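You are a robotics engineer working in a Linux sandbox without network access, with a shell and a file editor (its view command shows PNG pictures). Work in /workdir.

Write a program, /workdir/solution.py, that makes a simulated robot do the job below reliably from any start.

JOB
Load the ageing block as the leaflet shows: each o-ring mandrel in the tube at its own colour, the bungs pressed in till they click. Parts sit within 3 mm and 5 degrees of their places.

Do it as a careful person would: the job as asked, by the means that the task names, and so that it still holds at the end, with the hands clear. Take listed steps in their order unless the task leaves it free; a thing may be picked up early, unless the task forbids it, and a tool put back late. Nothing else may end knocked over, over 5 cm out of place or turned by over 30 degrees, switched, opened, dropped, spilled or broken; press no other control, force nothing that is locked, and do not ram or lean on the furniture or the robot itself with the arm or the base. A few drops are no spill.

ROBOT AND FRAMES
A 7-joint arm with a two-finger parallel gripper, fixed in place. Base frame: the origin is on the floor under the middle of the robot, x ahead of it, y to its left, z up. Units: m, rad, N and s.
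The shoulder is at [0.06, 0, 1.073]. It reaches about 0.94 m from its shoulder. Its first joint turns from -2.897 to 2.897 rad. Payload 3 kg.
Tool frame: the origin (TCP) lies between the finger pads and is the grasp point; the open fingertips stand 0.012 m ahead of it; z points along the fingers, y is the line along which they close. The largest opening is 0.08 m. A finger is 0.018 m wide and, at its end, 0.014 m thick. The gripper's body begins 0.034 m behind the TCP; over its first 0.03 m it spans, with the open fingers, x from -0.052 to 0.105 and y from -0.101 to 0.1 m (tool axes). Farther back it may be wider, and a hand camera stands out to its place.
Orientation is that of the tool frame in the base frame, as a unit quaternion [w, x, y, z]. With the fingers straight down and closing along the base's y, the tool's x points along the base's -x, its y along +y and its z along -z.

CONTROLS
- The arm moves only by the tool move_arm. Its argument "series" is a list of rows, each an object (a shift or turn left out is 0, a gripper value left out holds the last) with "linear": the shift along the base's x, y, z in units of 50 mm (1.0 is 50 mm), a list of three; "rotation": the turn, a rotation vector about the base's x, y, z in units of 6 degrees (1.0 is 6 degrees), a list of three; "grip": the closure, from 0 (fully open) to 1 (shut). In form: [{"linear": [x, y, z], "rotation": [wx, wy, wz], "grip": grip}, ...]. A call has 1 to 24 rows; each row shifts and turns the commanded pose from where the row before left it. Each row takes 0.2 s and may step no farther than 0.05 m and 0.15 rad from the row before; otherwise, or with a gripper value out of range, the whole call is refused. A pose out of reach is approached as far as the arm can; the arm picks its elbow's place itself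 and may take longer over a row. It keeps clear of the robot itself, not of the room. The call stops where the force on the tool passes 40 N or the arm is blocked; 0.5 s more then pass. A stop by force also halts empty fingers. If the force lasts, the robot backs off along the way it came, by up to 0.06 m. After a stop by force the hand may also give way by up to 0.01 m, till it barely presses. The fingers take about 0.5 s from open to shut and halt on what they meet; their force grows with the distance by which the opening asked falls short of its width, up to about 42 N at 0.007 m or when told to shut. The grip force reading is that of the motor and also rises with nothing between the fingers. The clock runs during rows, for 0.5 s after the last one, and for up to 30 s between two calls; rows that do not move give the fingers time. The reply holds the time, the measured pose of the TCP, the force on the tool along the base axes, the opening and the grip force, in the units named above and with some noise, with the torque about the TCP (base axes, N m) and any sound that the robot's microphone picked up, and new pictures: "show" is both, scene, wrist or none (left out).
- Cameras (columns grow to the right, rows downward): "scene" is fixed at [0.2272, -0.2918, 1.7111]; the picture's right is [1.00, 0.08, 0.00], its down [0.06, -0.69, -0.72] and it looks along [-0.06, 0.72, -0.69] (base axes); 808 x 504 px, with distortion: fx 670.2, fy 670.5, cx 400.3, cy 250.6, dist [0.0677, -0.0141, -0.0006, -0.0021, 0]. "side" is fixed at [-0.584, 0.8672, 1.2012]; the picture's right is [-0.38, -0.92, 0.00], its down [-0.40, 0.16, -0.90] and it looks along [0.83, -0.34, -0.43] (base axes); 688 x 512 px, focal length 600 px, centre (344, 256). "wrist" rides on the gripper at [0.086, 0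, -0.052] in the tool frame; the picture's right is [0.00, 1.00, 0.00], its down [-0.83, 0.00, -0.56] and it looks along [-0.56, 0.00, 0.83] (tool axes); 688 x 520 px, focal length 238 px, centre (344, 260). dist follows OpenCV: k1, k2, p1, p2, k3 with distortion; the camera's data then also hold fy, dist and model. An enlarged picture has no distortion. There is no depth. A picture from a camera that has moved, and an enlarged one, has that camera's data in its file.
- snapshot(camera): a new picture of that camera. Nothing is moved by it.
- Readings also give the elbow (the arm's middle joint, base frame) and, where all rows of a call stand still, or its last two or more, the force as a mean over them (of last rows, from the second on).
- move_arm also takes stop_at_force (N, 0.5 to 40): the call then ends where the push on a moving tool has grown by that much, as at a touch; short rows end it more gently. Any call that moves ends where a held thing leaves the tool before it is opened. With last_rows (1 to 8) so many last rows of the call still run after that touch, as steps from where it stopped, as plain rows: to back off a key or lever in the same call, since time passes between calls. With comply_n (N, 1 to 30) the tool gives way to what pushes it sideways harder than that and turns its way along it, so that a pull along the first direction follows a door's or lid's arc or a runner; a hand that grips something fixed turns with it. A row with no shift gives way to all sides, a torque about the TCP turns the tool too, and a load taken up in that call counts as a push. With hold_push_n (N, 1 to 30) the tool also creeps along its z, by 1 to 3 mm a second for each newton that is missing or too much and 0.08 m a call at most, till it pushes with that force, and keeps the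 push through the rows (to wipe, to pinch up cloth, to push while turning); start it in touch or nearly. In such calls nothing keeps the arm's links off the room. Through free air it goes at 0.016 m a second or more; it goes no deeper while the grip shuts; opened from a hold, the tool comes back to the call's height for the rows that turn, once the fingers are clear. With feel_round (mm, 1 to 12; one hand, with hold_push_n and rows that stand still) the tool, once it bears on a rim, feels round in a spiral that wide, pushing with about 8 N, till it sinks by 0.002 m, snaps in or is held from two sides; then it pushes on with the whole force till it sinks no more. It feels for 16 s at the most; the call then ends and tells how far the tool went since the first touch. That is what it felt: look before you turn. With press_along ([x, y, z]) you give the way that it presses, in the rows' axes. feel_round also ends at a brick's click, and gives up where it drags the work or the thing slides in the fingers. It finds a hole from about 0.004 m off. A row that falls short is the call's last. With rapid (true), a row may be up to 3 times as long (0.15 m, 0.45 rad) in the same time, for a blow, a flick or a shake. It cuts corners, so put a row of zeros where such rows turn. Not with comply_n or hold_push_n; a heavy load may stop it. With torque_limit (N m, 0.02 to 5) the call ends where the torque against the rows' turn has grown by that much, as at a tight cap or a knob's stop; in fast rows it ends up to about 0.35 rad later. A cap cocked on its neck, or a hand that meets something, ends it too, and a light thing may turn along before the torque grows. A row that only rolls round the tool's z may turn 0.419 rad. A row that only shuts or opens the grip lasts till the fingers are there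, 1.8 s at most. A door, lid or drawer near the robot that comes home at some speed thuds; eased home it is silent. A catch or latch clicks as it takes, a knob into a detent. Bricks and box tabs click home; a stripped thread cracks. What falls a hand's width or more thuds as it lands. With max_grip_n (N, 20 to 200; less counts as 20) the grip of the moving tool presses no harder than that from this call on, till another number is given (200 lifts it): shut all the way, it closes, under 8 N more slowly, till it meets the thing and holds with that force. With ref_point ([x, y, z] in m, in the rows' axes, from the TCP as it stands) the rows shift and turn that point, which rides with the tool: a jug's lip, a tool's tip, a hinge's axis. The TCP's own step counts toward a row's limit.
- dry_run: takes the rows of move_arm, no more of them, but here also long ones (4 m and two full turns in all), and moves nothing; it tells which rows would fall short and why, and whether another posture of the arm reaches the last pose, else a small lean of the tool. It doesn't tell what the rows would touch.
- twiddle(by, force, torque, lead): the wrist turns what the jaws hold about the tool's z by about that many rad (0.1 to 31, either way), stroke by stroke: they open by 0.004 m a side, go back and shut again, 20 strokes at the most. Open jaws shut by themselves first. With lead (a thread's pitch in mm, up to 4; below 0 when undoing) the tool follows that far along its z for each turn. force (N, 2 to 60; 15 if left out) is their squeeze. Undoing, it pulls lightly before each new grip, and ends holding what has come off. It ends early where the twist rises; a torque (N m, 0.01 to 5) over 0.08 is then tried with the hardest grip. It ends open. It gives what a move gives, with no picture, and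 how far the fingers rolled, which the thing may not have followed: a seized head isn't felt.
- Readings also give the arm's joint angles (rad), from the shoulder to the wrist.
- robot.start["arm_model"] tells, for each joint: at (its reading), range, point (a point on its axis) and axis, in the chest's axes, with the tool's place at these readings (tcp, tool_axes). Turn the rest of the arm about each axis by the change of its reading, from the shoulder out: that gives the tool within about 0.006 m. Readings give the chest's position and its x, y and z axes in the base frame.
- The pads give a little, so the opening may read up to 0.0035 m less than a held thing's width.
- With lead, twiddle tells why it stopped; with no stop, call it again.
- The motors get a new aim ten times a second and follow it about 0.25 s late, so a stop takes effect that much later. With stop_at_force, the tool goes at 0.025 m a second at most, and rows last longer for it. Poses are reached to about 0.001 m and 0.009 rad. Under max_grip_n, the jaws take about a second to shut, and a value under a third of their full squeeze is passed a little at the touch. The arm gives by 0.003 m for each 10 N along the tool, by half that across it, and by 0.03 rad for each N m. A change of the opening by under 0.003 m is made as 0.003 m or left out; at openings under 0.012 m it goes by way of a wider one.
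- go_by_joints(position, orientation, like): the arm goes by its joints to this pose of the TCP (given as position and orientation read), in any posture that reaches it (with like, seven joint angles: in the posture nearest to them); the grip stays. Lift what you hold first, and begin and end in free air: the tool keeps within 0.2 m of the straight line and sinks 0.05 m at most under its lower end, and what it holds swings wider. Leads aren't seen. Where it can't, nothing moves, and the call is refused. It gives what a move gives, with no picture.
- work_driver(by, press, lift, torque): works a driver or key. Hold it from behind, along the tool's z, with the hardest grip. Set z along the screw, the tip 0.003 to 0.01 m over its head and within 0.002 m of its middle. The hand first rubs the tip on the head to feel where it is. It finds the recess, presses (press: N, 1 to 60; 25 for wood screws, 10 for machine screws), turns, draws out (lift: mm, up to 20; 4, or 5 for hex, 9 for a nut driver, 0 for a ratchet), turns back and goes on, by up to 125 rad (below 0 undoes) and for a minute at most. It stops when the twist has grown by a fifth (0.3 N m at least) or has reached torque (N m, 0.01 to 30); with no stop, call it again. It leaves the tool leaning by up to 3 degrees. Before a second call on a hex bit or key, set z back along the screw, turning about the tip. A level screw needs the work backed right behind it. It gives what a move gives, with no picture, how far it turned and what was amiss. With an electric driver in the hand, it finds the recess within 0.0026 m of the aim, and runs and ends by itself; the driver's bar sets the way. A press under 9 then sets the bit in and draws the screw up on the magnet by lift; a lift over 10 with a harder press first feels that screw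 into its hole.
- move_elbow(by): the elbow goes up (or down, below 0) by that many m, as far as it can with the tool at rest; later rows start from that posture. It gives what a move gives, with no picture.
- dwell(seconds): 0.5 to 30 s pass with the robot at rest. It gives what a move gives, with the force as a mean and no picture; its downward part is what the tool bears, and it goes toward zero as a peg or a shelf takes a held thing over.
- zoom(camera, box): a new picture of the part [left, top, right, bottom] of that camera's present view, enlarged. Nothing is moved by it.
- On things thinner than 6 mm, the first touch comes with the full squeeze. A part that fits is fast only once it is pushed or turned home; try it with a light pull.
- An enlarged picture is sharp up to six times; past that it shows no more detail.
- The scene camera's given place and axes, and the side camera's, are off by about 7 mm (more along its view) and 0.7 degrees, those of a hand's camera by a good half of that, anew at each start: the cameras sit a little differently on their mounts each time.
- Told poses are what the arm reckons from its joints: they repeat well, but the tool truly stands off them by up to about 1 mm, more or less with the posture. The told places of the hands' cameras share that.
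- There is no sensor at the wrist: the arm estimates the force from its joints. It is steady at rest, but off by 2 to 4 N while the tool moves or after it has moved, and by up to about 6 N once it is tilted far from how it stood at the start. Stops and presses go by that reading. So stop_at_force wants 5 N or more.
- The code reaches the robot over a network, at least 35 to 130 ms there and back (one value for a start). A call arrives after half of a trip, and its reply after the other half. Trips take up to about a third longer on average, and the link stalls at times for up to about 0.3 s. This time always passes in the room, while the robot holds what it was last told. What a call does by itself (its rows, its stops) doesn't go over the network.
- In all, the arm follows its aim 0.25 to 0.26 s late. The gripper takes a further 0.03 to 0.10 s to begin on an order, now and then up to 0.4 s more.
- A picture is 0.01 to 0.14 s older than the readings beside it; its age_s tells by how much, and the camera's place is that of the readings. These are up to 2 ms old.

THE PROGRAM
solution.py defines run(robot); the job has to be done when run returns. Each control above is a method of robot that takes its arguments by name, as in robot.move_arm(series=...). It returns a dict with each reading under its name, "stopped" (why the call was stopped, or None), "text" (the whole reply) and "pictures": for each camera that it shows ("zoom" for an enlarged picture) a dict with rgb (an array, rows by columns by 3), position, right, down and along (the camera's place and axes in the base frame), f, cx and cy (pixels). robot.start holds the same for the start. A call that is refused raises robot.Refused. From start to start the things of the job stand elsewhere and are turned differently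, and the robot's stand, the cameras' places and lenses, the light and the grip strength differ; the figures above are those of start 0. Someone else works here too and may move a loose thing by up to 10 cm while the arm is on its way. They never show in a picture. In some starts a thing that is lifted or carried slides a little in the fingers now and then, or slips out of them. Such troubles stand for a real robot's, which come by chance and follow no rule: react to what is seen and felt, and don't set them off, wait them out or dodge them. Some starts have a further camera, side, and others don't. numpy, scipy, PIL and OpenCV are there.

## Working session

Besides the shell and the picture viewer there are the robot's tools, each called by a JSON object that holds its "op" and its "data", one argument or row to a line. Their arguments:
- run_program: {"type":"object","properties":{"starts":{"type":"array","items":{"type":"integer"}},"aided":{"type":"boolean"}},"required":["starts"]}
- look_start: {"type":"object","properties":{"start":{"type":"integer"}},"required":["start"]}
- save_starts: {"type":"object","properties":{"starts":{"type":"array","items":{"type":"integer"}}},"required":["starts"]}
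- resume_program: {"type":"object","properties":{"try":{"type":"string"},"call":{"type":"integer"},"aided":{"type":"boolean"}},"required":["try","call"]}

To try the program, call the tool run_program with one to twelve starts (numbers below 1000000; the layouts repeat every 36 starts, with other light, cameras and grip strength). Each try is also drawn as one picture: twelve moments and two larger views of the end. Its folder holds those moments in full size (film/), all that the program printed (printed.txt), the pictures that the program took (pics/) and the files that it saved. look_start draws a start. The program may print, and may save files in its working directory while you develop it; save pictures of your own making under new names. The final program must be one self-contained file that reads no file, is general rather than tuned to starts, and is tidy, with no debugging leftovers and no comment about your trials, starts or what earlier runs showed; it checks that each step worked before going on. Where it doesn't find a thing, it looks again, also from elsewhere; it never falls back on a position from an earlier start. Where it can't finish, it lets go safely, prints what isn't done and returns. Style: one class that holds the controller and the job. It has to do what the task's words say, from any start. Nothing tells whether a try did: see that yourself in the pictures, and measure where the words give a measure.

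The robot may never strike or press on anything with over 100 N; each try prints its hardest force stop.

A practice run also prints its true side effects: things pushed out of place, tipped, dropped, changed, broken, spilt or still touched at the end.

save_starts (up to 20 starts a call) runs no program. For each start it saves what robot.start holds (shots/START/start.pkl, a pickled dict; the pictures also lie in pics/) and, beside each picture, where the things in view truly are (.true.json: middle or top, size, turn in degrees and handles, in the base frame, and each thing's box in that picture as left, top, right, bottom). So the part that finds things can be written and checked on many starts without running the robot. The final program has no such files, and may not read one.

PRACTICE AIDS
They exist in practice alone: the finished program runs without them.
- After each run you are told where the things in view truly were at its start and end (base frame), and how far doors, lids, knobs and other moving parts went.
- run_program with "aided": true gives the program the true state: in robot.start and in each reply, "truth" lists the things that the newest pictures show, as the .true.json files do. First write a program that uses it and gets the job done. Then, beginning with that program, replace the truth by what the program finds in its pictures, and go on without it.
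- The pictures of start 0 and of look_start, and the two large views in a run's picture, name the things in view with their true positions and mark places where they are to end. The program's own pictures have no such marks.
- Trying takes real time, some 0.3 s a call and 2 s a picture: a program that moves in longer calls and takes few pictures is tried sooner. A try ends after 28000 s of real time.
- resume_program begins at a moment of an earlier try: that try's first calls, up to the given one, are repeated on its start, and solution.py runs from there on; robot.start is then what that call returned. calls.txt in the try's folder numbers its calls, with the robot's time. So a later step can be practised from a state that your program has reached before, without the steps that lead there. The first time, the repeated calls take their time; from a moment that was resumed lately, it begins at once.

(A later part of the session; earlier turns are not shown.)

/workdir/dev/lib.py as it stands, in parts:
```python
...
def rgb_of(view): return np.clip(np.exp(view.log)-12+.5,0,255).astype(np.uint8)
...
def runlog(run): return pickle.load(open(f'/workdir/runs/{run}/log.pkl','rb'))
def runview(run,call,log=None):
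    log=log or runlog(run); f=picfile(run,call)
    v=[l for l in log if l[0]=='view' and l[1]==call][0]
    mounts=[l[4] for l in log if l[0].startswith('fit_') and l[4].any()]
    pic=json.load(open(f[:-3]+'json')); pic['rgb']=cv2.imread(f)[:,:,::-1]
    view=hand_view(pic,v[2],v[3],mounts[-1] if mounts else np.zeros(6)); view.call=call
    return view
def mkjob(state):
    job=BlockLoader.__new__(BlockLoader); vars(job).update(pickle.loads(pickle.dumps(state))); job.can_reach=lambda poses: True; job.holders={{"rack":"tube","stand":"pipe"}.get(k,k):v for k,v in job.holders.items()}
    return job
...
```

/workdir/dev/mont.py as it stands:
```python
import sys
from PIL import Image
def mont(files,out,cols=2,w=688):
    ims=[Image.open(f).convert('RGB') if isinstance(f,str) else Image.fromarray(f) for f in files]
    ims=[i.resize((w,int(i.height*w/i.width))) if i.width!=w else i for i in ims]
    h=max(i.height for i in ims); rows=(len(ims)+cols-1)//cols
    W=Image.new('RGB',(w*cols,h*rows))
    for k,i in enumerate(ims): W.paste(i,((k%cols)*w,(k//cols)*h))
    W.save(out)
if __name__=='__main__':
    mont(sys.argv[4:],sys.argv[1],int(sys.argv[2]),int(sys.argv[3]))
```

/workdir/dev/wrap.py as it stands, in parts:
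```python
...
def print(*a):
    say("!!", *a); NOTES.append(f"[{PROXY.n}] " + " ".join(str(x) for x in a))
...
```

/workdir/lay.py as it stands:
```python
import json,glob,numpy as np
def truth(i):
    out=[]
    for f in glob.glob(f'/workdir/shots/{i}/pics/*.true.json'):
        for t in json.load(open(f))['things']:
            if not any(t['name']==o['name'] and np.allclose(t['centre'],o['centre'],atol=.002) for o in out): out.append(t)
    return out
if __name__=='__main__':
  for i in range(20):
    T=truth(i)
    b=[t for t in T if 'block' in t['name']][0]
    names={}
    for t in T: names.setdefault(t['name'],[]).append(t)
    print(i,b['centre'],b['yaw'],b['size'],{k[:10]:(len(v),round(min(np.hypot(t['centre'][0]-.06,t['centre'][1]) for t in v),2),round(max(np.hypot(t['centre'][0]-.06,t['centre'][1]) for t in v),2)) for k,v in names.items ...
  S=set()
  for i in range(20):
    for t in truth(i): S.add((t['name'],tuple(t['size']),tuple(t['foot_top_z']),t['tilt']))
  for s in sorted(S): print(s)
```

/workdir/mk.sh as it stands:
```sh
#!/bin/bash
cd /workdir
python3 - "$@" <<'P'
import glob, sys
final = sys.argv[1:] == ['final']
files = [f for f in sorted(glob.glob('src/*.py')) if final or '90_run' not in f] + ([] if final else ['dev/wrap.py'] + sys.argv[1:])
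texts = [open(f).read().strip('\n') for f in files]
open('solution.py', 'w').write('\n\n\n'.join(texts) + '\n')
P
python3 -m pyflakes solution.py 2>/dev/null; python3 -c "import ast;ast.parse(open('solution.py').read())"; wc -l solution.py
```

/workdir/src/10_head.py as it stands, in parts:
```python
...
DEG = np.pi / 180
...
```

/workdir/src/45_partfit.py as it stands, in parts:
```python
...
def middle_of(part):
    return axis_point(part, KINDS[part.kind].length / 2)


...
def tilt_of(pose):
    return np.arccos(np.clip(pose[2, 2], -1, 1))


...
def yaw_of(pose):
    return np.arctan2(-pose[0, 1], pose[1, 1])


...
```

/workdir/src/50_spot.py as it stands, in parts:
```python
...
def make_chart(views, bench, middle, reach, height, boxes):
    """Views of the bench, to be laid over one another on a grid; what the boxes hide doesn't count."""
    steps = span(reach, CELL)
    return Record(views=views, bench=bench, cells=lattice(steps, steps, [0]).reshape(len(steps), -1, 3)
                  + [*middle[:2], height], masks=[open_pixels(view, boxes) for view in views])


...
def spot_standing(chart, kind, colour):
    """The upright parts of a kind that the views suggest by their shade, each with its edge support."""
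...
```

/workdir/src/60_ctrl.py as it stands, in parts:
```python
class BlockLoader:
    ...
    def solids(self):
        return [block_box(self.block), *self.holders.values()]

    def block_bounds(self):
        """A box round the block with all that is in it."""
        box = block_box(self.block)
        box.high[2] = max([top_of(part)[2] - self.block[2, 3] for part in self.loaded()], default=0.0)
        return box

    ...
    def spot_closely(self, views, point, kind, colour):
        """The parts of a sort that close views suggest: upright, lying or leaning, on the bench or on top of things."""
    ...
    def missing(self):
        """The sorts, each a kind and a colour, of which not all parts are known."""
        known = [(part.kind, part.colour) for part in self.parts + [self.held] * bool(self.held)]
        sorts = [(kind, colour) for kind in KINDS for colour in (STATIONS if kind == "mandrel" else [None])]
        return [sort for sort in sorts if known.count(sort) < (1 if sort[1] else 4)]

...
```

```bash
cd /workdir; cat dev/wrap.py dev/lib.py dev/mkresume.py dev/ed.py dev/bungs.sh; cat runs/045_start30/printed.txt runs/045_start31/printed.txt runs/045_start186/printed.txt
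```

```text
import pickle, time, traceback
np.set_printoptions(precision=1, suppress=True, linewidth=200)
LOG = []
LINES = []
MUTE = []
DROP = {}
LIMIT = [9]
def say(*a):
    LINES.append(" ".join(str(x) for x in a))

class Proxy:
    def __init__(s, robot):
        s._r = robot; s.start = robot.start; s.Refused = robot.Refused; s.n = 0; s.texts = []; s.truth = robot.start.get("truth"); s.t = 0; s.fmax = 0
    def __getattr__(s, name):
        f = getattr(s._r, name)
        def g(**k):
            r = f(**k); s.n += 1
            if r.get("truth"): s.truth = r["truth"]
            s.t = r.get("t", s.t); s.fmax = max(s.fmax, r.get("force", [0, 0, 0])[2])
            s.texts.append(f"#{s.n} {name} { {a: (len(b) if a == 'series' else b) for a, b in k.items()} } " + " | ".join(f"{a}={r[a]}" for a in r if a not in ("text", "pictures", "truth", "chest position", "chest axes", "elbow", "moment", "orientation") and r[a] is not None and not a.startswith("joints allow")))
            if name == "dry_run": s.texts.append(r["text"])
            if r.get("heard"): say("   heard", r["heard"], "call", s.n)
            if r.get("stopped") and "as much as was asked" not in r["stopped"]: say("   STOP", s.n, r["stopped"][:150])
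            return r
        return g

def _wrapfit(name):
    f = globals()[name]
    def g(view, *a, **k):
        import copy
        a0 = copy.deepcopy(a)
        pose, sup = f(view, *a, **k)
        if MUTE: return pose, sup
        LOG.append((name, view.call, view.tool, view.opening, view.mount, None, a0, k, pose, sup))
        if name == "fit_held":
            G = np.linalg.inv(view.tool) @ pose; L = [0, 0, KINDS[a[0].kind].length]
            say(f"   held#{view.call} {sup:.2f} dfoot", (G - a[1])[:3, 3] * 1e3, "dtop", (apply(G, L) - apply(a[1], L)) * 1e3)
        elif name == "fit_resting":
            L = [0, 0, KINDS[a[0].kind].length]
            say(f"   {a[0].kind}#{view.call} {sup:.2f} dfoot", (pose - a0[0].pose)[:3, 3] * 1e3, "dtop", (apply(pose, L) - apply(a0[0].pose, L)) * 1e3)
        else:
            say(f"   block#{view.call} {sup:.2f} d", (pose - a0[0])[:3, 3] * 1e3)
        return pose, sup
    globals()[name] = g
for _n in ("fit_held", "fit_resting", "fit_block"): _wrapfit(_n)

class Probe(BlockLoader):
    def tag(s, v):
        v.call = s.robot.n; v.mount = s.mount; LOG.append(("view", v.call, v.tool, v.opening)); return v
    def look(s): return s.tag(super().look())
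    def zoom(s, *a): return s.tag(super().zoom(*a))
    def read_bench(s, views):
        LOG.append(("read_bench", [v.call for v in views], pickle.loads(pickle.dumps({k: v for k, v in vars(s).items() if k != "robot"})), s.robot.truth))
        super().read_bench(views)
        say("bench", list(s.holders), " ".join(f"{(p.colour or p.kind)[:3]}{'' if p.pose[2,2]>.9 else '~'}:{p.score:.2f}" for p in s.parts if p.station is None), "call", s.robot.n)
        for p in [p for p in s.leads if (p.kind, p.colour) in s.missing() and s.is_free(middle_of(p))][:4]: say("   lead", p.kind, round(p.score, 2), middle_of(p) * 1e3, "tilt", round(tilt_of(p.pose) / DEG), "yaw", round(yaw_of(p.pose) / DEG))
    def choose_grasp(s, kind, station):
        t = time.time(); part, hold, op = super().choose_grasp(kind, station); tool = part.pose @ hold
        say(f"{kind} {station} tilt {round(tilt_of(part.pose) / DEG)} call {s.robot.n} t {s.robot.t}: at", (part.pose[:3, 3] * 1e3).round(), "turn", round(wrist_turn(tool) / DEG), "lean", round(np.arcsin(-tool[2, 0]) / DEG), "hold", (hold[:3, 3] * 1e3).round(), "open", round(op * 1e3), "plan s", round(time.time() - t, 1))
        return part, hold, op
    def load(s, attempt, kind, station):
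        LOG.append(("state", s.robot.n, pickle.loads(pickle.dumps({k: v for k, v in vars(s).items() if k != "robot"})), kind, station, attempt))
        s.now = (kind, station)
        super().load(attempt, kind, station)
    def persist(s, tries, *a):
        return super().persist(min(tries, LIMIT[0]), *a)
    def approach(s, station):
        s.dropping = DROP.pop(s.now, None)
        return super().approach(station)
    def glide(s, poses, opening=None, from_row=0):
        if getattr(s, "dropping", None) is not None and s.held:
            k, s.dropping = min(s.dropping, len(poses) - 1), None
            w = KINDS[s.held.kind].width; kind = s.held.kind; s.held = None
            s.follow(poses[:k + 1], w + 8 * MM, k - 1)
            s.lost_at = s.tool[:3, 3]; say("DROPPED at", s.lost_at * 1e3)
            raise RuntimeError(f"the {kind} was dropped for the test")
        super().glide(poses, opening, from_row)
    def note(s, reply):
        if getattr(s, "robot", None) is not None and s.robot.texts and s.robot.texts[-1].split()[1] == "move_elbow": say("   elbow", np.round(s.joints, 2), "->", np.round(reply["joint angles"], 2))
        s.force = np.array(reply["force"])
        return super().note(reply)
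    def inspect(s, point):
        n = s.robot.n; t = time.time(); st = pickle.loads(pickle.dumps({k: v for k, v in vars(s).items() if k != "robot"}))
        say("inspect", point * 1e3, "missing", s.missing()); MUTE.append(1)
        try: r = super().inspect(point)
        finally: MUTE.pop()
        LOG.append(("inspect", [l[1] for l in LOG if l[0] == "view" and l[1] > n], st, point, s.robot.truth))
        say("   ->", r, "calls", n, s.robot.n, "s", round(time.time() - t))
        return r
    def adopt(s, candidates):
        n = len(s.parts); super().adopt(candidates)
        if MUTE:
            for p in s.parts[n:]: say("   found", p.kind, p.colour, round(p.score, 2), middle_of(p) * 1e3, "tilt", round(tilt_of(p.pose) / DEG), "yaw", round(yaw_of(p.pose) / DEG))
    def insert(s, station):
        r = super().insert(station)
        kind = s.held.kind
        say("   in: turn", round(wrist_turn(s.tool) / DEG), "foot-seat", ((s.tool @ s.grip)[:3, 3] - s.seat(kind, station)) * 1e3, "w", s.opening)
        return r
    def put_down(s):
        say("put down call", s.robot.n); super().put_down(); p = s.parts[-1]; say("   rest", p.pose[:3, 3] * 1e3, "tilt", round(tilt_of(p.pose) / DEG))
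    def is_seated(s, kind, station):
        r = super().is_seated(kind, station)
        if not r: say("   not seated", kind, station)
        return r
    def push(s, *a):
        say("   pushed: from", round(((s.tool @ s.grip)[2, 3] - s.seat("bung", 0)[2]) * 1e3, 1), s.force.round())
        super().push(*a)
        say("   pushed", max(a[0]), "foot z", round(((s.tool @ s.grip)[2, 3] - s.seat("bung", 0)[2]) * 1e3, 1), "turn", round(wrist_turn(s.tool) / DEG), "snapped", s.snapped, "Fmax", s.robot.fmax); s.robot.fmax = 0

def print(*a):
    say("!!", *a); NOTES.append(f"[{PROXY.n}] " + " ".join(str(x) for x in a))
NOTES = []
STATE = None
EXPERIMENT = lambda job: job.do_job()

def run(robot):
    global PROXY
    import builtins
    PROXY = Proxy(robot); t = time.time()
    if STATE:
        import base64, zlib
        PROXY.start = {**robot.move_arm(series=[{}]), "pictures": robot.snapshot(camera="wrist")["pictures"]}
    job = Probe(PROXY)
    if STATE:
        vars(job).update({k: v for k, v in pickle.loads(zlib.decompress(base64.b64decode(STATE))).items() if k not in ("tool", "opening", "force")})
        Probe.get_bearings = lambda s, attempt: None
    try:
        EXPERIMENT(job)
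    except Exception:
        NOTES.append(traceback.format_exc()[-900:])
    open("detail.txt", "w").write("\n".join(LINES + NOTES)); open("texts.txt", "w").write("\n".join(PROXY.texts))
    pickle.dump(LOG, open("log.pkl", "wb"))
    builtins.print("\n".join(NOTES[-12:])); builtins.print("loaded", len(job.loaded()), "clicked", len(job.clicked), "calls", PROXY.n, "real", round(time.time() - t))
import glob,sys,pickle
sys.path.insert(0,'/workdir'); sys.path.insert(0,'/workdir/dev')
for _f in sorted(glob.glob('/workdir/src/*.py')): exec(compile(open(_f).read(),_f,'exec'))
from mont import mont
from lay import truth
np.set_printoptions(precision=3,suppress=True,linewidth=160)
def lview(l,mount=np.zeros(6),opening=.08):
    return hand_view(l[3],make_pose(l[1],l[2]),opening,mount)
def rgb_of(view): return np.clip(np.exp(view.log)-12+.5,0,255).astype(np.uint8)
def draw(img,view,pts,col=(255,0,255),r=1):
    for u in project(view,np.asarray(pts).reshape(-1,3)):
        if np.abs(u).max()<5000: cv2.circle(img,(int(round(u[0]*16)),int(round(u[1]*16))),int(r*16),col,-1,cv2.LINE_AA,4)
    return img
SETS=[37,2,3,4,5,6,7,11,12,13]
def load(s): return pickle.load(open(f'/workdir/runs/008_start{s}/log.pkl','rb'))
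def kind_of(t): return {'ageing tube':'tube','o-ring mandrel':'mandrel','vent pipe':'pipe','bored bung':'bung'}.get(t['name'])
def truth_parts(T):
    out=[];k=0
    for t in T:
        if not kind_of(t): continue
        p=make_part(kind_of(t),make_pose([*t['centre'][:2],t['foot_top_z'][0]]))
        if p.kind=='mandrel': p.colour=STATIONS[k]; k+=1
        out.append(p)
    return out
def overlay(view,part,pose,**k):
    img=rgb_of(view); e=visible_edges(view,part,pose,**k); P=apply(pose,e.points); t=e.tint.any(1)
    draw(img,view,P[t],(255,0,255),1.3); draw(img,view,P[~t],(255,255,0),1.3); return img
import json,os,re
def picfile(run,call):
    d=f'/workdir/runs/{run}'
    calls=[int(l.split()[0][1:]) for l in open(d+'/texts.txt') if re.match(r'#\d+ (snapshot|zoom)',l)]
    files=[f for f in sorted(glob.glob(d+'/pics/*.png'),key=lambda f:int(os.path.basename(f).split('_')[0])) if not os.path.basename(f).startswith('000')]
    return files[len(files)-len(calls):][calls.index(call)]
def runlog(run): return pickle.load(open(f'/workdir/runs/{run}/log.pkl','rb'))
def runview(run,call,log=None):
    log=log or runlog(run); f=picfile(run,call)
    v=[l for l in log if l[0]=='view' and l[1]==call][0]
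    mounts=[l[4] for l in log if l[0].startswith('fit_') and l[4].any()]
    pic=json.load(open(f[:-3]+'json')); pic['rgb']=cv2.imread(f)[:,:,::-1]
    view=hand_view(pic,v[2],v[3],mounts[-1] if mounts else np.zeros(6)); view.call=call
    return view
def mkjob(state):
    job=BlockLoader.__new__(BlockLoader); vars(job).update(pickle.loads(pickle.dumps(state))); job.can_reach=lambda poses: True; job.holders={{"rack":"tube","stand":"pipe"}.get(k,k):v for k,v in job.holders.items()}
    return job
def falls(run):
    C=pickle.load(open(f'/workdir/runs/{run}/falls.pkl','rb'))
    for c in C:
        c['run']=run
        c['views']=[Record(**{k:v for k,v in d.items() if k!='png'},slopes={},log=np.log(cv2.imdecode(np.frombuffer(d['png'],np.uint8),1).astype(np.float32)+12)) for d in c['views']]
    return C
# mkresume.py RUN INDEX [experiment.py]: solution.py that goes on from the INDEXth load of RUN
import sys,pickle,base64,zlib,subprocess
run,index=sys.argv[1],int(sys.argv[2])
st=[l for l in pickle.load(open(f'/workdir/runs/{run}/log.pkl','rb')) if l[0]=='state'][index]
subprocess.run(['/workdir/mk.sh'])
with open('/workdir/solution.py','a') as f:
    f.write(f"\nSTATE = {base64.b64encode(zlib.compress(pickle.dumps(st[2])))!r}\n")
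    if len(sys.argv)>3: f.write(open(sys.argv[3]).read())
print('resume at call',st[1])
def sub(p,a,b):
    p='/workdir/'+p; s=open(p).read(); assert s.count(a)==1,(p,a,s.count(a)); open(p,'w').write(s.replace(a,b))
def between(p,a,b,new):
    p='/workdir/'+p; s=open(p).read(); assert s.count(a)==1,(p,a,s.count(a)); i=s.index(a); j=s.index(b,i) if b else len(s); open(p,'w').write(s[:i]+new+s[j:])
C='src/60_ctrl.py'
for d in "$@"; do echo -n "$d"; awk '/^bung [0-9]/{f=1} /^pipe [0-9]/{f=0} f' $d/detail.txt | grep  "pushed\|^bung [0-9]\|in: \|Setback" | sed -E 's/ tilt .*: at .*//; s/snapped//; s/foot-seat//; s/foot z/z/; s/turn /t/; s/False/-/; s/True/SNAP/; s/Fmax /F/; s/pushed /p/; s/ w 0.0/ w/' | tr -s ' ' | awk '/^bung/{printf "\n"} {printf "%s;", $0}' | cut -c1-600; echo; done
Setback: no tube is to be seen.
Setback: no tube is to be seen.
Setback: no tube is to be seen.
Setback: no tube is to be seen.
Setback: no tube is to be seen.
Setback: no tube is to be seen.
Setback: no tube is to be seen.
Setback: no tube is to be seen.
Setback: no tube is to be seen.
Setback: no tube is to be seen.
Setback: no mandrel is to be seen.
Setback: no bung is to be seen.
Setback: no bung is to be seen.
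Setback: no bung is to be seen.
Setback: no bung is to be seen.
Setback: no bung is to be seen.
Setback: no bung is to be seen.
Setback: no bung is to be seen.
Setback: no bung is to be seen.
Setback: no bung is to be seen.
Setback: no bung is to be seen.
Setback: no bung is to be seen.
Setback: no bung is to be seen.
Setback: no bung is to be seen.
Setback: no bung is to be seen.
Not done: the blue station, from its tube on.
Not done: the black station, from its bung on.
Not done: the green station, from its bung on.
Setback: the bung isn't seen in its place.
Setback: no bung is to be seen.
Setback: no bung is to be seen.
Setback: no bung is to be seen.
Setback: no bung is to be seen.
Setback: no bung is to be seen.
Setback: no bung is to be seen.
Not done: the green station, from its bung on.
Setback: the mandrel slipped out of the fingers.
Setback: the mandrel isn't seen in its place.
Setback: the pipe isn't seen in its place.
Setback: no pipe can be reached.
Setback: no pipe can be reached.
Setback: no pipe can be reached.
Setback: no pipe can be reached.
Setback: no pipe can be reached.
Setback: no pipe can be reached.
Not done: the green station, from its pipe on.
```

```bash
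cd /workdir; ./mk.sh; for s in 30 31 186; do echo == $s; ls runs/045_start$s; wc -l runs/045_start$s/calls.txt; ls runs/045_start$s/pics | wc -l; done; sed -n 1,60p runs/045_start30/calls.txt | cut -c1-200
```

```text
2021 solution.py
== 30
calls.txt
film
film.png
pics
printed.txt
solution.py
1525 runs/045_start30/calls.txt
1390
== 31
calls.txt
film
film.png
pics
printed.txt
solution.py
604 runs/045_start31/calls.txt
432
== 186
calls.txt
film
film.png
pics
printed.txt
solution.py
658 runs/045_start186/calls.txt
488
1 4.7 s move_arm
2 4.8 s snapshot
3 9.6 s move_arm
4 9.7 s snapshot
5 12.9 s move_arm
6 13.0 s snapshot
7 16.2 s move_arm
8 17.2 s move_elbow
9 17.3 s snapshot
10 20.9 s move_arm
11 21.8 s move_elbow
12 21.9 s snapshot
13 25.6 s move_arm
14 25.7 s snapshot
15 29.3 s move_arm
16 29.4 s snapshot
17 34.7 s move_arm
18 34.8 s zoom
19 38.9 s move_arm
20 40.1 s move_elbow
21 40.2 s zoom
22 44.3 s move_arm
23 44.4 s zoom
24 48.5 s move_arm
25 48.6 s zoom
26 52.7 s move_arm
27 52.8 s zoom
28 73.2 s move_arm
29 73.3 s zoom
30 76.3 s move_arm
31 76.4 s zoom
32 79.4 s move_arm
33 79.5 s zoom
34 82.6 s move_arm
35 82.7 s zoom
36 111.8 s move_arm
37 112.7 s move_arm
38 112.8 s zoom
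39 115.8 s move_arm
40 115.9 s zoom
41 119.0 s move_arm
42 119.0 s zoom
43 122.1 s move_arm
44 122.2 s zoom
45 134.9 s move_arm
46 135.0 s zoom
47 138.0 s move_arm
48 138.1 s zoom
49 141.1 s move_arm
50 141.2 s zoom
51 144.3 s move_arm
52 144.4 s zoom
53 155.5 s move_arm
54 155.6 s zoom
55 158.5 s move_arm
56 158.6 s zoom
57 161.6 s move_arm
58 161.7 s zoom
59 164.8 s move_arm
60 164.9 s zoom
```

{"op": "run_program", "data": {
  "starts": [30,31,186]
}}

```text
start 30: the program ran to its end; ended at 1260 s after 713 calls; force stops 0; side effects: none; picture: runs/047_start30/film.png
truly, at the start (base frame, m): ageing block middle [0.386, 0.652, 0.757], turned -26.0 degrees; ageing tube middle [0.126, 0.638, 0.772], turned -175.0 degrees; ageing tube middle [0.163, 0.683, 0.776], turned 45.0 degrees; ageing tube middle [0.234, 0.804, 0.772], turned -176.0 degrees; ageing tube middle [0.208, 0.728, 0.776], turned 45.0 degrees; o-ring mandrel middle [0.608, 0.451, 0.762], turned 20.0 degrees; o-ring mandrel middle [0.468, 0.381, 0.762], turned 153.0 degrees; o-ring mandrel middle [0.559, 0.42, 0.762], turned 7.0 degrees; o-ring mandrel middle [0.537, 0.315, 0.762], turned 137.0 degrees; vent pipe middle [0.462, 0.47, 0.766], turned 48.0 degrees; vent pipe middle [0.496, 0.439, 0.766], turned 48.0 degrees; vent pipe middle [0.493, 0.504, 0.766], turned 48.0 degrees; vent pipe middle [0.527, 0.473, 0.766], turned 48.0 degrees; bored bung middle [0.242, 0.616, 0.742], turned 178.0 degrees; bored bung middle [0.333, 0.539, 0.742], turned 127.0 degrees; bored bung middle [0.401, 0.457, 0.742], turned -55.0 degrees
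truly, at the end (base frame, m): ageing block middle [0.386, 0.652, 0.757], turned -26.0 degrees; ageing tube middle [0.416, 0.647, 0.787], turned 125.0 degrees; ageing tube middle [0.365, 0.673, 0.787], turned -2.0 degrees; ageing tube middle [0.466, 0.621, 0.787], turned 125.0 degrees; ageing tube middle [0.314, 0.698, 0.787], turned 73.0 degrees; o-ring mandrel middle [0.314, 0.697, 0.781], turned 96.0 degrees; o-ring mandrel middle [0.366, 0.672, 0.781], turned -162.0 degrees; o-ring mandrel middle [0.415, 0.647, 0.781], turned 34.0 degrees; o-ring mandrel middle [0.465, 0.621, 0.781], turned 166.0 degrees; vent pipe middle [0.462, 0.47, 0.766], turned 48.0 degrees; vent pipe middle [0.496, 0.439, 0.766], turned 48.0 degrees; vent pipe middle [0.314, 0.698, 0.856], turned 37.0 degrees; vent pipe middle [0.365, 0.672, 0.856], turned 66.0 degrees; bored bung middle [0.242, 0.616, 0.742], turned 178.0 degrees; bored bung middle [0.333, 0.539, 0.742], turned 127.0 degrees; bored bung middle [0.314, 0.698, 0.83], turned 73.0 degrees
[418] Setback: no bung is to be seen.
[451] Setback: no bung is to be seen.
[482] Setback: no bung is to be seen.
[482] Setback: no bung is to be seen.
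[513] Setback: no bung is to be seen.
[545] Setback: no bung is to be seen.
[577] Setback: no bung is to be seen.
[609] Setback: no bung is to be seen.
[640] Setback: no bung is to be seen.
[671] Setback: no bung is to be seen.
[713] Not done: the blue station, from its bung on.
[713] Not done: the green station, from its bung on.
loaded 12 clicked 2 calls 713 real 1185

start 31: the program ran to its end; ended at 584 s after 408 calls; force stops 0; side effects: none; picture: runs/047_start31/film.png
truly, at the start (base frame, m): ageing block middle [0.571, 0.291, 0.757], turned 126.0 degrees; ageing tube middle [0.38, 0.498, 0.772], turned 58.0 degrees; ageing tube middle [0.358, 0.413, 0.772], turned -14.0 degrees; ageing tube middle [0.526, 0.573, 0.776], turned 30.0 degrees; ageing tube middle [0.558, 0.517, 0.776], turned 30.0 degrees; o-ring mandrel middle [0.562, 0.073, 0.762], turned -142.0 degrees; o-ring mandrel middle [0.458, -0.014, 0.762], turned 10.0 degrees; o-ring mandrel middle [0.468, 0.032, 0.762], turned -101.0 degrees; o-ring mandrel middle [0.399, -0.05, 0.762], turned 101.0 degrees; vent pipe middle [0.462, 0.143, 0.766], turned -1.0 degrees; vent pipe middle [0.461, 0.097, 0.766], turned -1.0 degrees; vent pipe middle [0.508, 0.141, 0.766], turned -1.0 degrees; vent pipe middle [0.507, 0.095, 0.766], turned -1.0 degrees; bored bung middle [0.415, 0.384, 0.742], turned -16.0 degrees; bored bung middle [0.389, 0.289, 0.742], turned -146.0 degrees; bored bung middle [0.4, 0.189, 0.742], turned -179.0 degrees
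truly, at the end (base frame, m): ageing block middle [0.571, 0.291, 0.757], turned 126.0 degrees; ageing tube middle [0.614, 0.216, 0.787], turned 63.0 degrees; ageing tube middle [0.58, 0.262, 0.787], turned 53.0 degrees; ageing tube middle [0.546, 0.308, 0.787], turned 24.0 degrees; ageing tube middle [0.513, 0.355, 0.787], turned 154.0 degrees; o-ring mandrel middle [0.613, 0.217, 0.781], turned -92.0 degrees; o-ring mandrel middle [0.58, 0.262, 0.781], turned 128.0 degrees; o-ring mandrel middle [0.545, 0.308, 0.781], turned -6.0 degrees; o-ring mandrel middle [0.513, 0.354, 0.781], turned -125.0 degrees; vent pipe middle [0.613, 0.216, 0.856], turned -14.0 degrees; vent pipe middle [0.58, 0.262, 0.856], turned 16.0 degrees; vent pipe middle [0.546, 0.308, 0.856], turned -14.0 degrees; vent pipe middle [0.512, 0.354, 0.856], turned 25.0 degrees; bored bung middle [0.546, 0.308, 0.83], turned 24.0 degrees; bored bung middle [0.58, 0.262, 0.83], turned -37.0 degrees; bored bung middle [0.513, 0.355, 0.83], turned -26.0 degrees

loaded 16 clicked 4 calls 408 real 762

start 186: the program ran to its end; ended at 569 s after 417 calls; force stops 0; side effects: none; picture: runs/047_start186/film.png
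truly, at the start (base frame, m): ageing block middle [0.581, 0.424, 0.757], turned 148.0 degrees; ageing tube middle [0.264, 0.487, 0.772], turned -85.0 degrees; ageing tube middle [0.215, 0.43, 0.772], turned 13.0 degrees; ageing tube middle [0.285, 0.711, 0.772], turned 167.0 degrees; ageing tube middle [0.373, 0.648, 0.776], turned 63.0 degrees; o-ring mandrel middle [0.696, 0.248, 0.762], turned 74.0 degrees; o-ring mandrel middle [0.65, 0.207, 0.762], turned 106.0 degrees; o-ring mandrel middle [0.646, 0.104, 0.762], turned 54.0 degrees; o-ring mandrel middle [0.631, 0.013, 0.762], turned -101.0 degrees; vent pipe middle [0.51, 0.19, 0.766], turned 61.0 degrees; vent pipe middle [0.55, 0.167, 0.766], turned 61.0 degrees; vent pipe middle [0.533, 0.23, 0.766], turned 61.0 degrees; vent pipe middle [0.573, 0.207, 0.766], turned 61.0 degrees; bored bung middle [0.318, 0.382, 0.742], turned -28.0 degrees; bored bung middle [0.436, 0.54, 0.742], turned -175.0 degrees; bored bung middle [0.427, 0.351, 0.742], turned -144.0 degrees
truly, at the end (base frame, m): ageing block middle [0.581, 0.424, 0.757], turned 148.0 degrees; ageing tube middle [0.551, 0.432, 0.787], turned -112.0 degrees; ageing tube middle [0.648, 0.371, 0.787], turned -3.0 degrees; ageing tube middle [0.599, 0.401, 0.787], turned -86.0 degrees; ageing tube middle [0.503, 0.462, 0.787], turned 97.0 degrees; o-ring mandrel middle [0.647, 0.372, 0.781], turned 82.0 degrees; o-ring mandrel middle [0.6, 0.4, 0.781], turned -79.0 degrees; o-ring mandrel middle [0.551, 0.432, 0.781], turned 140.0 degrees; o-ring mandrel middle [0.503, 0.462, 0.781], turned -96.0 degrees; vent pipe middle [0.552, 0.432, 0.856], turned 50.0 degrees; vent pipe middle [0.648, 0.371, 0.856], turned 85.0 degrees; vent pipe middle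 [0.503, 0.462, 0.856], turned 81.0 degrees; vent pipe middle [0.599, 0.401, 0.856], turned 95.0 degrees; bored bung middle [0.599, 0.401, 0.83], turned 94.0 degrees; bored bung middle [0.503, 0.462, 0.83], turned -83.0 degrees; bored bung middle [0.648, 0.371, 0.83], turned -93.0 degrees

loaded 16 clicked 4 calls 417 real 731
```

```bash
cd /workdir; grep -v "elbow\|held#\|block#" runs/047_start30/detail.txt | cut -c1-220 | sed -n 1,140p
```

```text
bench ['tube', 'pipe'] bun:0.73 bun:0.73 bla:0.63 gre:0.60 blu:0.54 pip:0.50 pip:0.43 pip:0.41 tub:0.40 pip:0.38 tub:0.35 tub:0.30 tub:0.30 call 27
   lead bung 0.65 [243.4 616.6 742.9] tilt 0 yaw 0
   lead bung 0.64 [333.4 540.1 742.9] tilt 0 yaw 0
   lead mandrel 0.49 [610.9 453.1 762.9] tilt 0 yaw 0
   lead bung 0.51 [240.4 616.6 742.9] tilt 180 yaw 0
inspect [243.4 616.6 730.9] missing [('mandrel', 'red'), ('bung', None)]
   -> False calls 27 35 s 20
inspect [333.4 540.1 730.9] missing [('mandrel', 'red'), ('bung', None)]
   -> False calls 35 43 s 19
inspect [610.9 453.1 730.9] missing [('mandrel', 'red'), ('bung', None)]
   found mandrel red 0.48 [607.9 452.2 762.9] tilt 0 yaw 0
   -> True calls 43 52 s 15
inspect [387.4 651.1 730.9] missing [('bung', None)]
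   -> False calls 52 60 s 14
tube 0 tilt 0 call 61 t 128.8: at [207. 729. 735.] turn 1 lean 0 hold [ 0.  0. 76.] open 46 plan s 1.4
   tube#64 0.50 dfoot [ 1.6 -0.7  0. ] dtop [ 1.6 -0.7  0. ]
   tube#69 0.56 dfoot [-0.   0.5  0. ] dtop [-0.   0.5  0. ]
   in: turn 0 foot-seat [ 0.5 -0.   0.2] w 0.0299
   tube#83 0.58 dfoot [ 0.  -0.6 -0.2] dtop [ 0.1 -0.6 -0.2]
tube 1 tilt 0 call 84 t 162.8: at [160. 682. 735.] turn -2 lean 0 hold [ 0.  0. 76.] open 46 plan s 0.3
   tube#87 0.47 dfoot [3.3 1.3 0.1] dtop [3.3 1.3 0.1]
   tube#91 0.56 dfoot [-0.2 -0.2 -0. ] dtop [-0.2 -0.2 -0. ]
   in: turn -45 foot-seat [1.  0.3 0.2] w 0.0298
   tube#103 0.53 dfoot [-0.7  0.1 -0.2] dtop [-0.7  0.1 -0.2]
tube 2 tilt 0 call 104 t 190.2: at [128. 638. 731.] turn -4 lean 0 hold [ 0.  0. 76.] open 46 plan s 0.2
   tube#107 0.41 dfoot [-1.5  0.   0. ] dtop [-1.5  0.   0. ]
   tube#113 0.47 dfoot [-0.3  0.1 -0. ] dtop [-0.3  0.1 -0. ]
   in: turn -41 foot-seat [1.  0.6 0.1] w 0.029
   tube#125 0.49 dfoot [ 0.4  0.4 -0.6] dtop [ 0.3  0.3 -0.6]
tube 3 tilt 0 call 126 t 220.8: at [233. 803. 731.] turn 2 lean 12 hold [ 0.  0. 78.] open 46 plan s 0.4
   tube#129 0.53 dfoot [ 1.4  1.4 -0.1] dtop [ 1.4  1.4 -0.1]
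   tube#133 0.55 dfoot [-0.   0.7  0.2] dtop [-0.1  0.7  0.2]
   in: turn -37 foot-seat [ 0.4  1.  -0.1] w 0.029
   tube#148 0.48 dfoot [-1.3  0.1  0.5] dtop [-1.3  0.1  0.5]
mandrel 0 tilt 0 call 149 t 252.3: at [608. 452. 731.] turn 0 lean 0 hold [ 0.  0. 62.] open 30 plan s 0.2
   mandrel#152 0.73 dfoot [ 0.9 -0.8 -0.1] dtop [ 0.9 -0.8 -0.1]
   mandrel#156 0.75 dfoot [ 0.2  0.  -0.2] dtop [ 0.2  0.  -0.2]
   tube#161 0.51 dfoot [0.  0.3 0. ] dtop [0.1 0.3 0. ]
   in: turn 0 foot-seat [ 0.1 -0.4 33.8] w 0.0129
   mandrel#169 0.61 dfoot [-0.1  3.  -1.4] dtop [-0.1  3.  -1.4]
mandrel 1 tilt 0 call 170 t 280.6: at [467. 383. 731.] turn -3 lean 0 hold [ 0.  0. 62.] open 30 plan s 0.3
   mandrel#173 0.76 dfoot [ 2.  -1.9 -0.1] dtop [ 2.  -1.9 -0.1]
   mandrel#178 0.77 dfoot [ 0.   0.3 -0.1] dtop [ 0.   0.3 -0.1]
   tube#183 0.49 dfoot [0.7 0.2 0. ] dtop [0.7 0.2 0. ]
   in: turn 4 foot-seat [ 0.5  0.5 33.7] w 0.0129
   mandrel#192 0.54 dfoot [ 0.6 -0.5 -0.9] dtop [ 0.6 -0.6 -0.9]
mandrel 2 tilt 0 call 193 t 312.2: at [561. 423. 731.] turn 0 lean 0 hold [ 0.  0. 62.] open 30 plan s 0.3
   mandrel#196 0.76 dfoot [-1.4 -3.1 -0.1] dtop [-1.4 -3.1 -0.1]
   mandrel#202 0.75 dfoot [ 0.5  0.2 -0. ] dtop [ 0.5  0.2 -0. ]
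   tube#207 0.48 dfoot [-0.1 -0.   0. ] dtop [-0.1 -0.   0. ]
   in: turn -1 foot-seat [ 1.1  0.2 33.3] w 0.013
   mandrel#214 0.50 dfoot [-0.3  2.3 -1.7] dtop [-0.3  2.3 -1.7]
mandrel 3 tilt 0 call 215 t 342.0: at [539. 318. 731.] turn -4 lean 0 hold [ 0.  0. 62.] open 30 plan s 0.3
   mandrel#218 0.69 dfoot [-2.  -3.8 -0.1] dtop [-2.  -3.8 -0.1]
   mandrel#222 0.70 dfoot [ 0.4  0.6 -0.2] dtop [ 0.4  0.6 -0.2]
   tube#227 0.50 dfoot [0.7 0.1 0. ] dtop [0.7 0.  0. ]
   in: turn 3 foot-seat [-1.2 -0.1 33.6] w 0.013
   mandrel#234 0.42 dfoot [-0.9  1.6 -2. ] dtop [-0.9  1.6 -2. ]
bung 0 tilt 0 call 235 t 370.2: at [401. 459. 731.] turn -3 lean 0 hold [ 0.  0. 22.] open 49 plan s 0.3
   bung#238 0.85 dfoot [ 0.9 -2.2 -0.2] dtop [ 0.9 -2.2 -0.2]
   bung#242 0.76 dfoot [ 0.1  0.1 -0.1] dtop [ 0.1  0.1 -0.1]
   tube#247 0.51 dfoot [-0.3  1.8  0. ] dtop [-0.3  1.8  0. ]
   in: turn 30 foot-seat [-0.4  0.9  5.5] w 0.03
   pushed: from 6.3 [-1.  0. -1.]
   heard snap call 256
   pushed 25 foot z -0.2 turn 115 snapped True Fmax 23.0
   bung#261 0.83 dfoot [-1.3  0.3 -0.5] dtop [-1.3  0.3 -0.5]
bung 1 tilt 0 call 262 t 404.8: at [350. 411. 731.] turn -5 lean 0 hold [ 0.  0. 22.] open 49 plan s 0.2
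   bung#266 0.86 dfoot [ 0.4 -1.  -0.1] dtop [ 0.4 -1.  -0.1]
   bung#272 0.76 dfoot [-0.1 -0.1 -0.1] dtop [-0.1 -0.1 -0.1]
   tube#277 0.47 dfoot [ 0.6 -0.7  0. ] dtop [ 0.6 -0.7  0. ]
   in: turn -45 foot-seat [ 0.3 -1.   5.8] w 0.0315
   pushed: from 6.1 [-2.  0. -0.]
   heard snap call 286
   pushed 25 foot z -1.0 turn 39 snapped True Fmax 23.7
   bung#291 0.91 dfoot [ 0.3  1.4 -0.8] dtop [ 0.3  1.4 -0.8]
!! Setback: no bung is to be seen.
   bung#294 0.17 dfoot [-2.5 -2.4 -8.2] dtop [-2.5 -2.4 -8.2]
   not seated bung 2
   bung#298 0.18 dfoot [ 2.4 -2.2 -7.7] dtop [ 2.4 -2.2 -7.7]
   not seated bung 2
   bung#302 0.17 dfoot [-2.4 -2.1 -7.8] dtop [-2.4 -2.1 -7.8]
   not seated bung 2
bench ['tube', 'pipe'] pip:0.45 pip:0.43 pip:0.39 pip:0.39 call 314
   lead bung 0.66 [242.5 616.9 742.9] tilt 0 yaw 0
   lead bung 0.65 [334.  538.9 742.9] tilt 0 yaw 0
   lead bung 0.51 [239.5 616.9 742.9] tilt 180 yaw 0
   lead bung 0.5 [332.5 537.4 742.9] tilt 180 yaw 0
inspect [388.  651.4 730.9] missing [('bung', None)]
   -> False calls 314 322 s 16
!! Setback: no bung is to be seen.
   bung#325 0.17 dfoot [-2.4 -2.3 -8.4] dtop [-2.4 -2.3 -8.4]
   not seated bung 2
   bung#328 0.17 dfoot [ 2.3 -2.3 -7.9] dtop [ 2.3 -2.3 -7.9]
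   not seated bung 2
   bung#332 0.16 dfoot [-2.3 -2.  -8.3] dtop [-2.3 -2.  -8.3]
   not seated bung 2
bench ['tube', 'pipe'] pip:0.46 pip:0.42 pip:0.40 pip:0.40 call 346
   lead bung 0.62 [333.5 538.3 742.9] tilt 0 yaw 0
   lead bung 0.6 [243.5 616.3 742.9] tilt 0 yaw 0
   lead bung 0.51 [239.  616.3 742.9] tilt 180 yaw 0
   lead bung 0.5 [333.5 538.3 742.9] tilt 180 yaw 0
inspect [387.5 650.8 730.9] missing [('bung', None)]
   -> False calls 346 354 s 17
!! Setback: no bung is to be seen.
   bung#357 0.16 dfoot [-2.3 -0.8 -8.2] dtop [-2.3 -0.8 -8.2]
   not seated bung 2
   bung#360 0.18 dfoot [ 2.5 -2.4 -7.7] dtop [ 2.5 -2.4 -7.7]
   not seated bung 2
   bung#365 0.17 dfoot [-2.4 -1.9 -7.9] dtop [-2.4 -1.9 -7.9]
   not seated bung 2
bench ['tube', 'pipe'] pip:0.47 pip:0.45 pip:0.41 pip:0.41 call 378
   lead bung 0.67 [243.6 615.5 742.9] tilt 0 yaw 0
   lead bung 0.64 [333.6 539.  742.9] tilt 0 yaw 0
   lead bung 0.51 [239.1 615.5 742.9] tilt 180 yaw 0
   lead bung 0.48 [335.1 540.5 746.3] tilt 70 yaw -148
inspect [387.6 651.5 730.9] missing [('bung', None)]
   -> False calls 378 386 s 17
!! Setback: no bung is to be seen.
   bung#389 0.16 dfoot [-2.5 -0.8 -8.3] dtop [-2.5 -0.8 -8.3]
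   not seated bung 2
   bung#392 0.19 dfoot [ 2.5 -2.2 -7.8] dtop [ 2.5 -2.2 -7.8]
   not seated bung 2
   bung#397 0.17 dfoot [-2.2  1.7 -7.9] dtop [-2.2  1.7 -7.9]
   not seated bung 2
bench ['tube', 'pipe'] pip:0.41 pip:0.41 pip:0.40 pip:0.38 call 410
   lead bung 0.66 [243.3 616.3 742.9] tilt 0 yaw 0
   lead bung 0.65 [333.3 539.8 742.9] tilt 0 yaw 0
   lead bung 0.51 [240.3 616.3 742.9] tilt 180 yaw 0
   lead bung 0.49 [333.3 536.8 742.9] tilt 180 yaw 0
inspect [387.3 650.8 730.9] missing [('bung', None)]
   -> False calls 410 418 s 17
!! Setback: no bung is to be seen.
   bung#421 0.16 dfoot [-0.6 -1.8 -8.4] dtop [-0.6 -1.8 -8.4]
   not seated bung 2
   bung#424 0.17 dfoot [ 2.4 -2.2 -7.5] dtop [ 2.4 -2.2 -7.5]
   not seated bung 2
   bung#429 0.18 dfoot [-2.3 -2.1 -8.2] dtop [-2.3 -2.1 -8.2]
   not seated bung 2
bench ['tube', 'pipe'] pip:0.46 pip:0.40 pip:0.40 pip:0.40 call 443
```

```bash
cd /workdir; cat dev/mont.py; cat > dev/t50.py <<'E'
from lib import *
run='047_start30'; log=runlog(run)
ins=[l for l in log if l[0]=='inspect']
imgs=[]
for l in ins[:3]:
    job=mkjob(l[2]); views=[runview(run,c,log) for c in l[1]]
    for v in views: v.screens=job.solids()
    print('bench colour',np.exp(job.bench_colour)-12, 'leaflet',job.leaflet.pose[:3,3], yaw_of(job.leaflet.pose)/DEG)
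    for sort in job.missing():
        ps=job.spot_closely(views,l[3],*sort)
        print(sort,[(round(p.score,2),(middle_of(p)*1e3).round().tolist(),round(tilt_of(p.pose)/DEG)) for p in ps[:4]])
    ch=make_chart(views, job.bench_colour, l[3], 0.12, job.bench, [job.leaflet, job.block_bounds()])
    print('standing',[(round(p.score,2),(middle_of(p)*1e3).round().tolist()) for p in spot_standing(ch,'bung',None)])
    for v in views: imgs.append(cv2.resize(rgb_of(v),(400,400)))
cv2.imwrite('/workdir/pics/m50.png',np.vstack([np.hstack(imgs[i:i+4]) for i in range(0,12,4)])[:,:,::-1])
E
cd dev; python3 t50.py
```

```text
import sys
from PIL import Image
def mont(files,out,cols=2,w=688):
    ims=[Image.open(f).convert('RGB') if isinstance(f,str) else Image.fromarray(f) for f in files]
    ims=[i.resize((w,int(i.height*w/i.width))) if i.width!=w else i for i in ims]
    h=max(i.height for i in ims); rows=(len(ims)+cols-1)//cols
    W=Image.new('RGB',(w*cols,h*rows))
    for k,i in enumerate(ims): W.paste(i,((k%cols)*w,(k//cols)*h))
    W.save(out)
if __name__=='__main__':
    mont(sys.argv[4:],sys.argv[1],int(sys.argv[2]),int(sys.argv[3]))
bench colour [210.439 203.    185.876] leaflet [0.55  0.676 0.731] -133.31141308348418
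('mandrel', 'red') [(np.float64(0.12), [285.0, 670.0, 799.0], 92), (np.float64(0.15), [306.0, 654.0, 797.0], 93), (np.float64(0.09), [286.0, 658.0, 818.0], 180)]
('bung', None) [(np.float64(0.5), [335.0, 540.0, 743.0], 0), (np.float64(0.42), [241.0, 616.0, 743.0], 0), (np.float64(0.35), [242.0, 621.0, 746.0], 70), (np.float64(0.21), [335.0, 543.0, 743.0], 180)]
standing [(np.float64(0.76), [242.0, 617.0, 743.0]), (np.float64(0.77), [335.0, 540.0, 743.0])]
bench colour [210.439 203.    185.876] leaflet [0.55  0.676 0.731] -133.31141308348418
('mandrel', 'red') [(np.float64(0.17), [243.0, 625.0, 742.0], 91), (np.float64(0.14), [243.0, 607.0, 763.0], 180), (np.float64(0.14), [308.0, 660.0, 818.0], 180), (np.float64(0.15), [252.0, 630.0, 743.0], 89)]
('bung', None) [(np.float64(0.46), [242.0, 615.0, 743.0], 0), (np.float64(0.47), [333.0, 539.0, 743.0], 0), (np.float64(0.32), [240.0, 619.0, 743.0], 180), (np.float64(0.32), [239.0, 618.0, 747.0], 68)]
standing [(np.float64(0.75), [402.0, 458.0, 743.0]), (np.float64(0.76), [333.0, 539.0, 743.0]), (np.float64(0.77), [242.0, 615.0, 743.0]), (np.float64(0.57), [351.0, 411.0, 743.0])]
bench colour [210.439 203.    185.876] leaflet [0.55  0.676 0.731] -133.31141308348418
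('mandrel', 'red') [(np.float64(0.48), [608.0, 452.0, 763.0], 0), (np.float64(0.28), [607.0, 449.0, 763.0], 180), (np.float64(0.15), [609.0, 468.0, 742.0], 90), (np.float64(0.11), [606.0, 444.0, 743.0], 91)]
('bung', None) []
standing []
```

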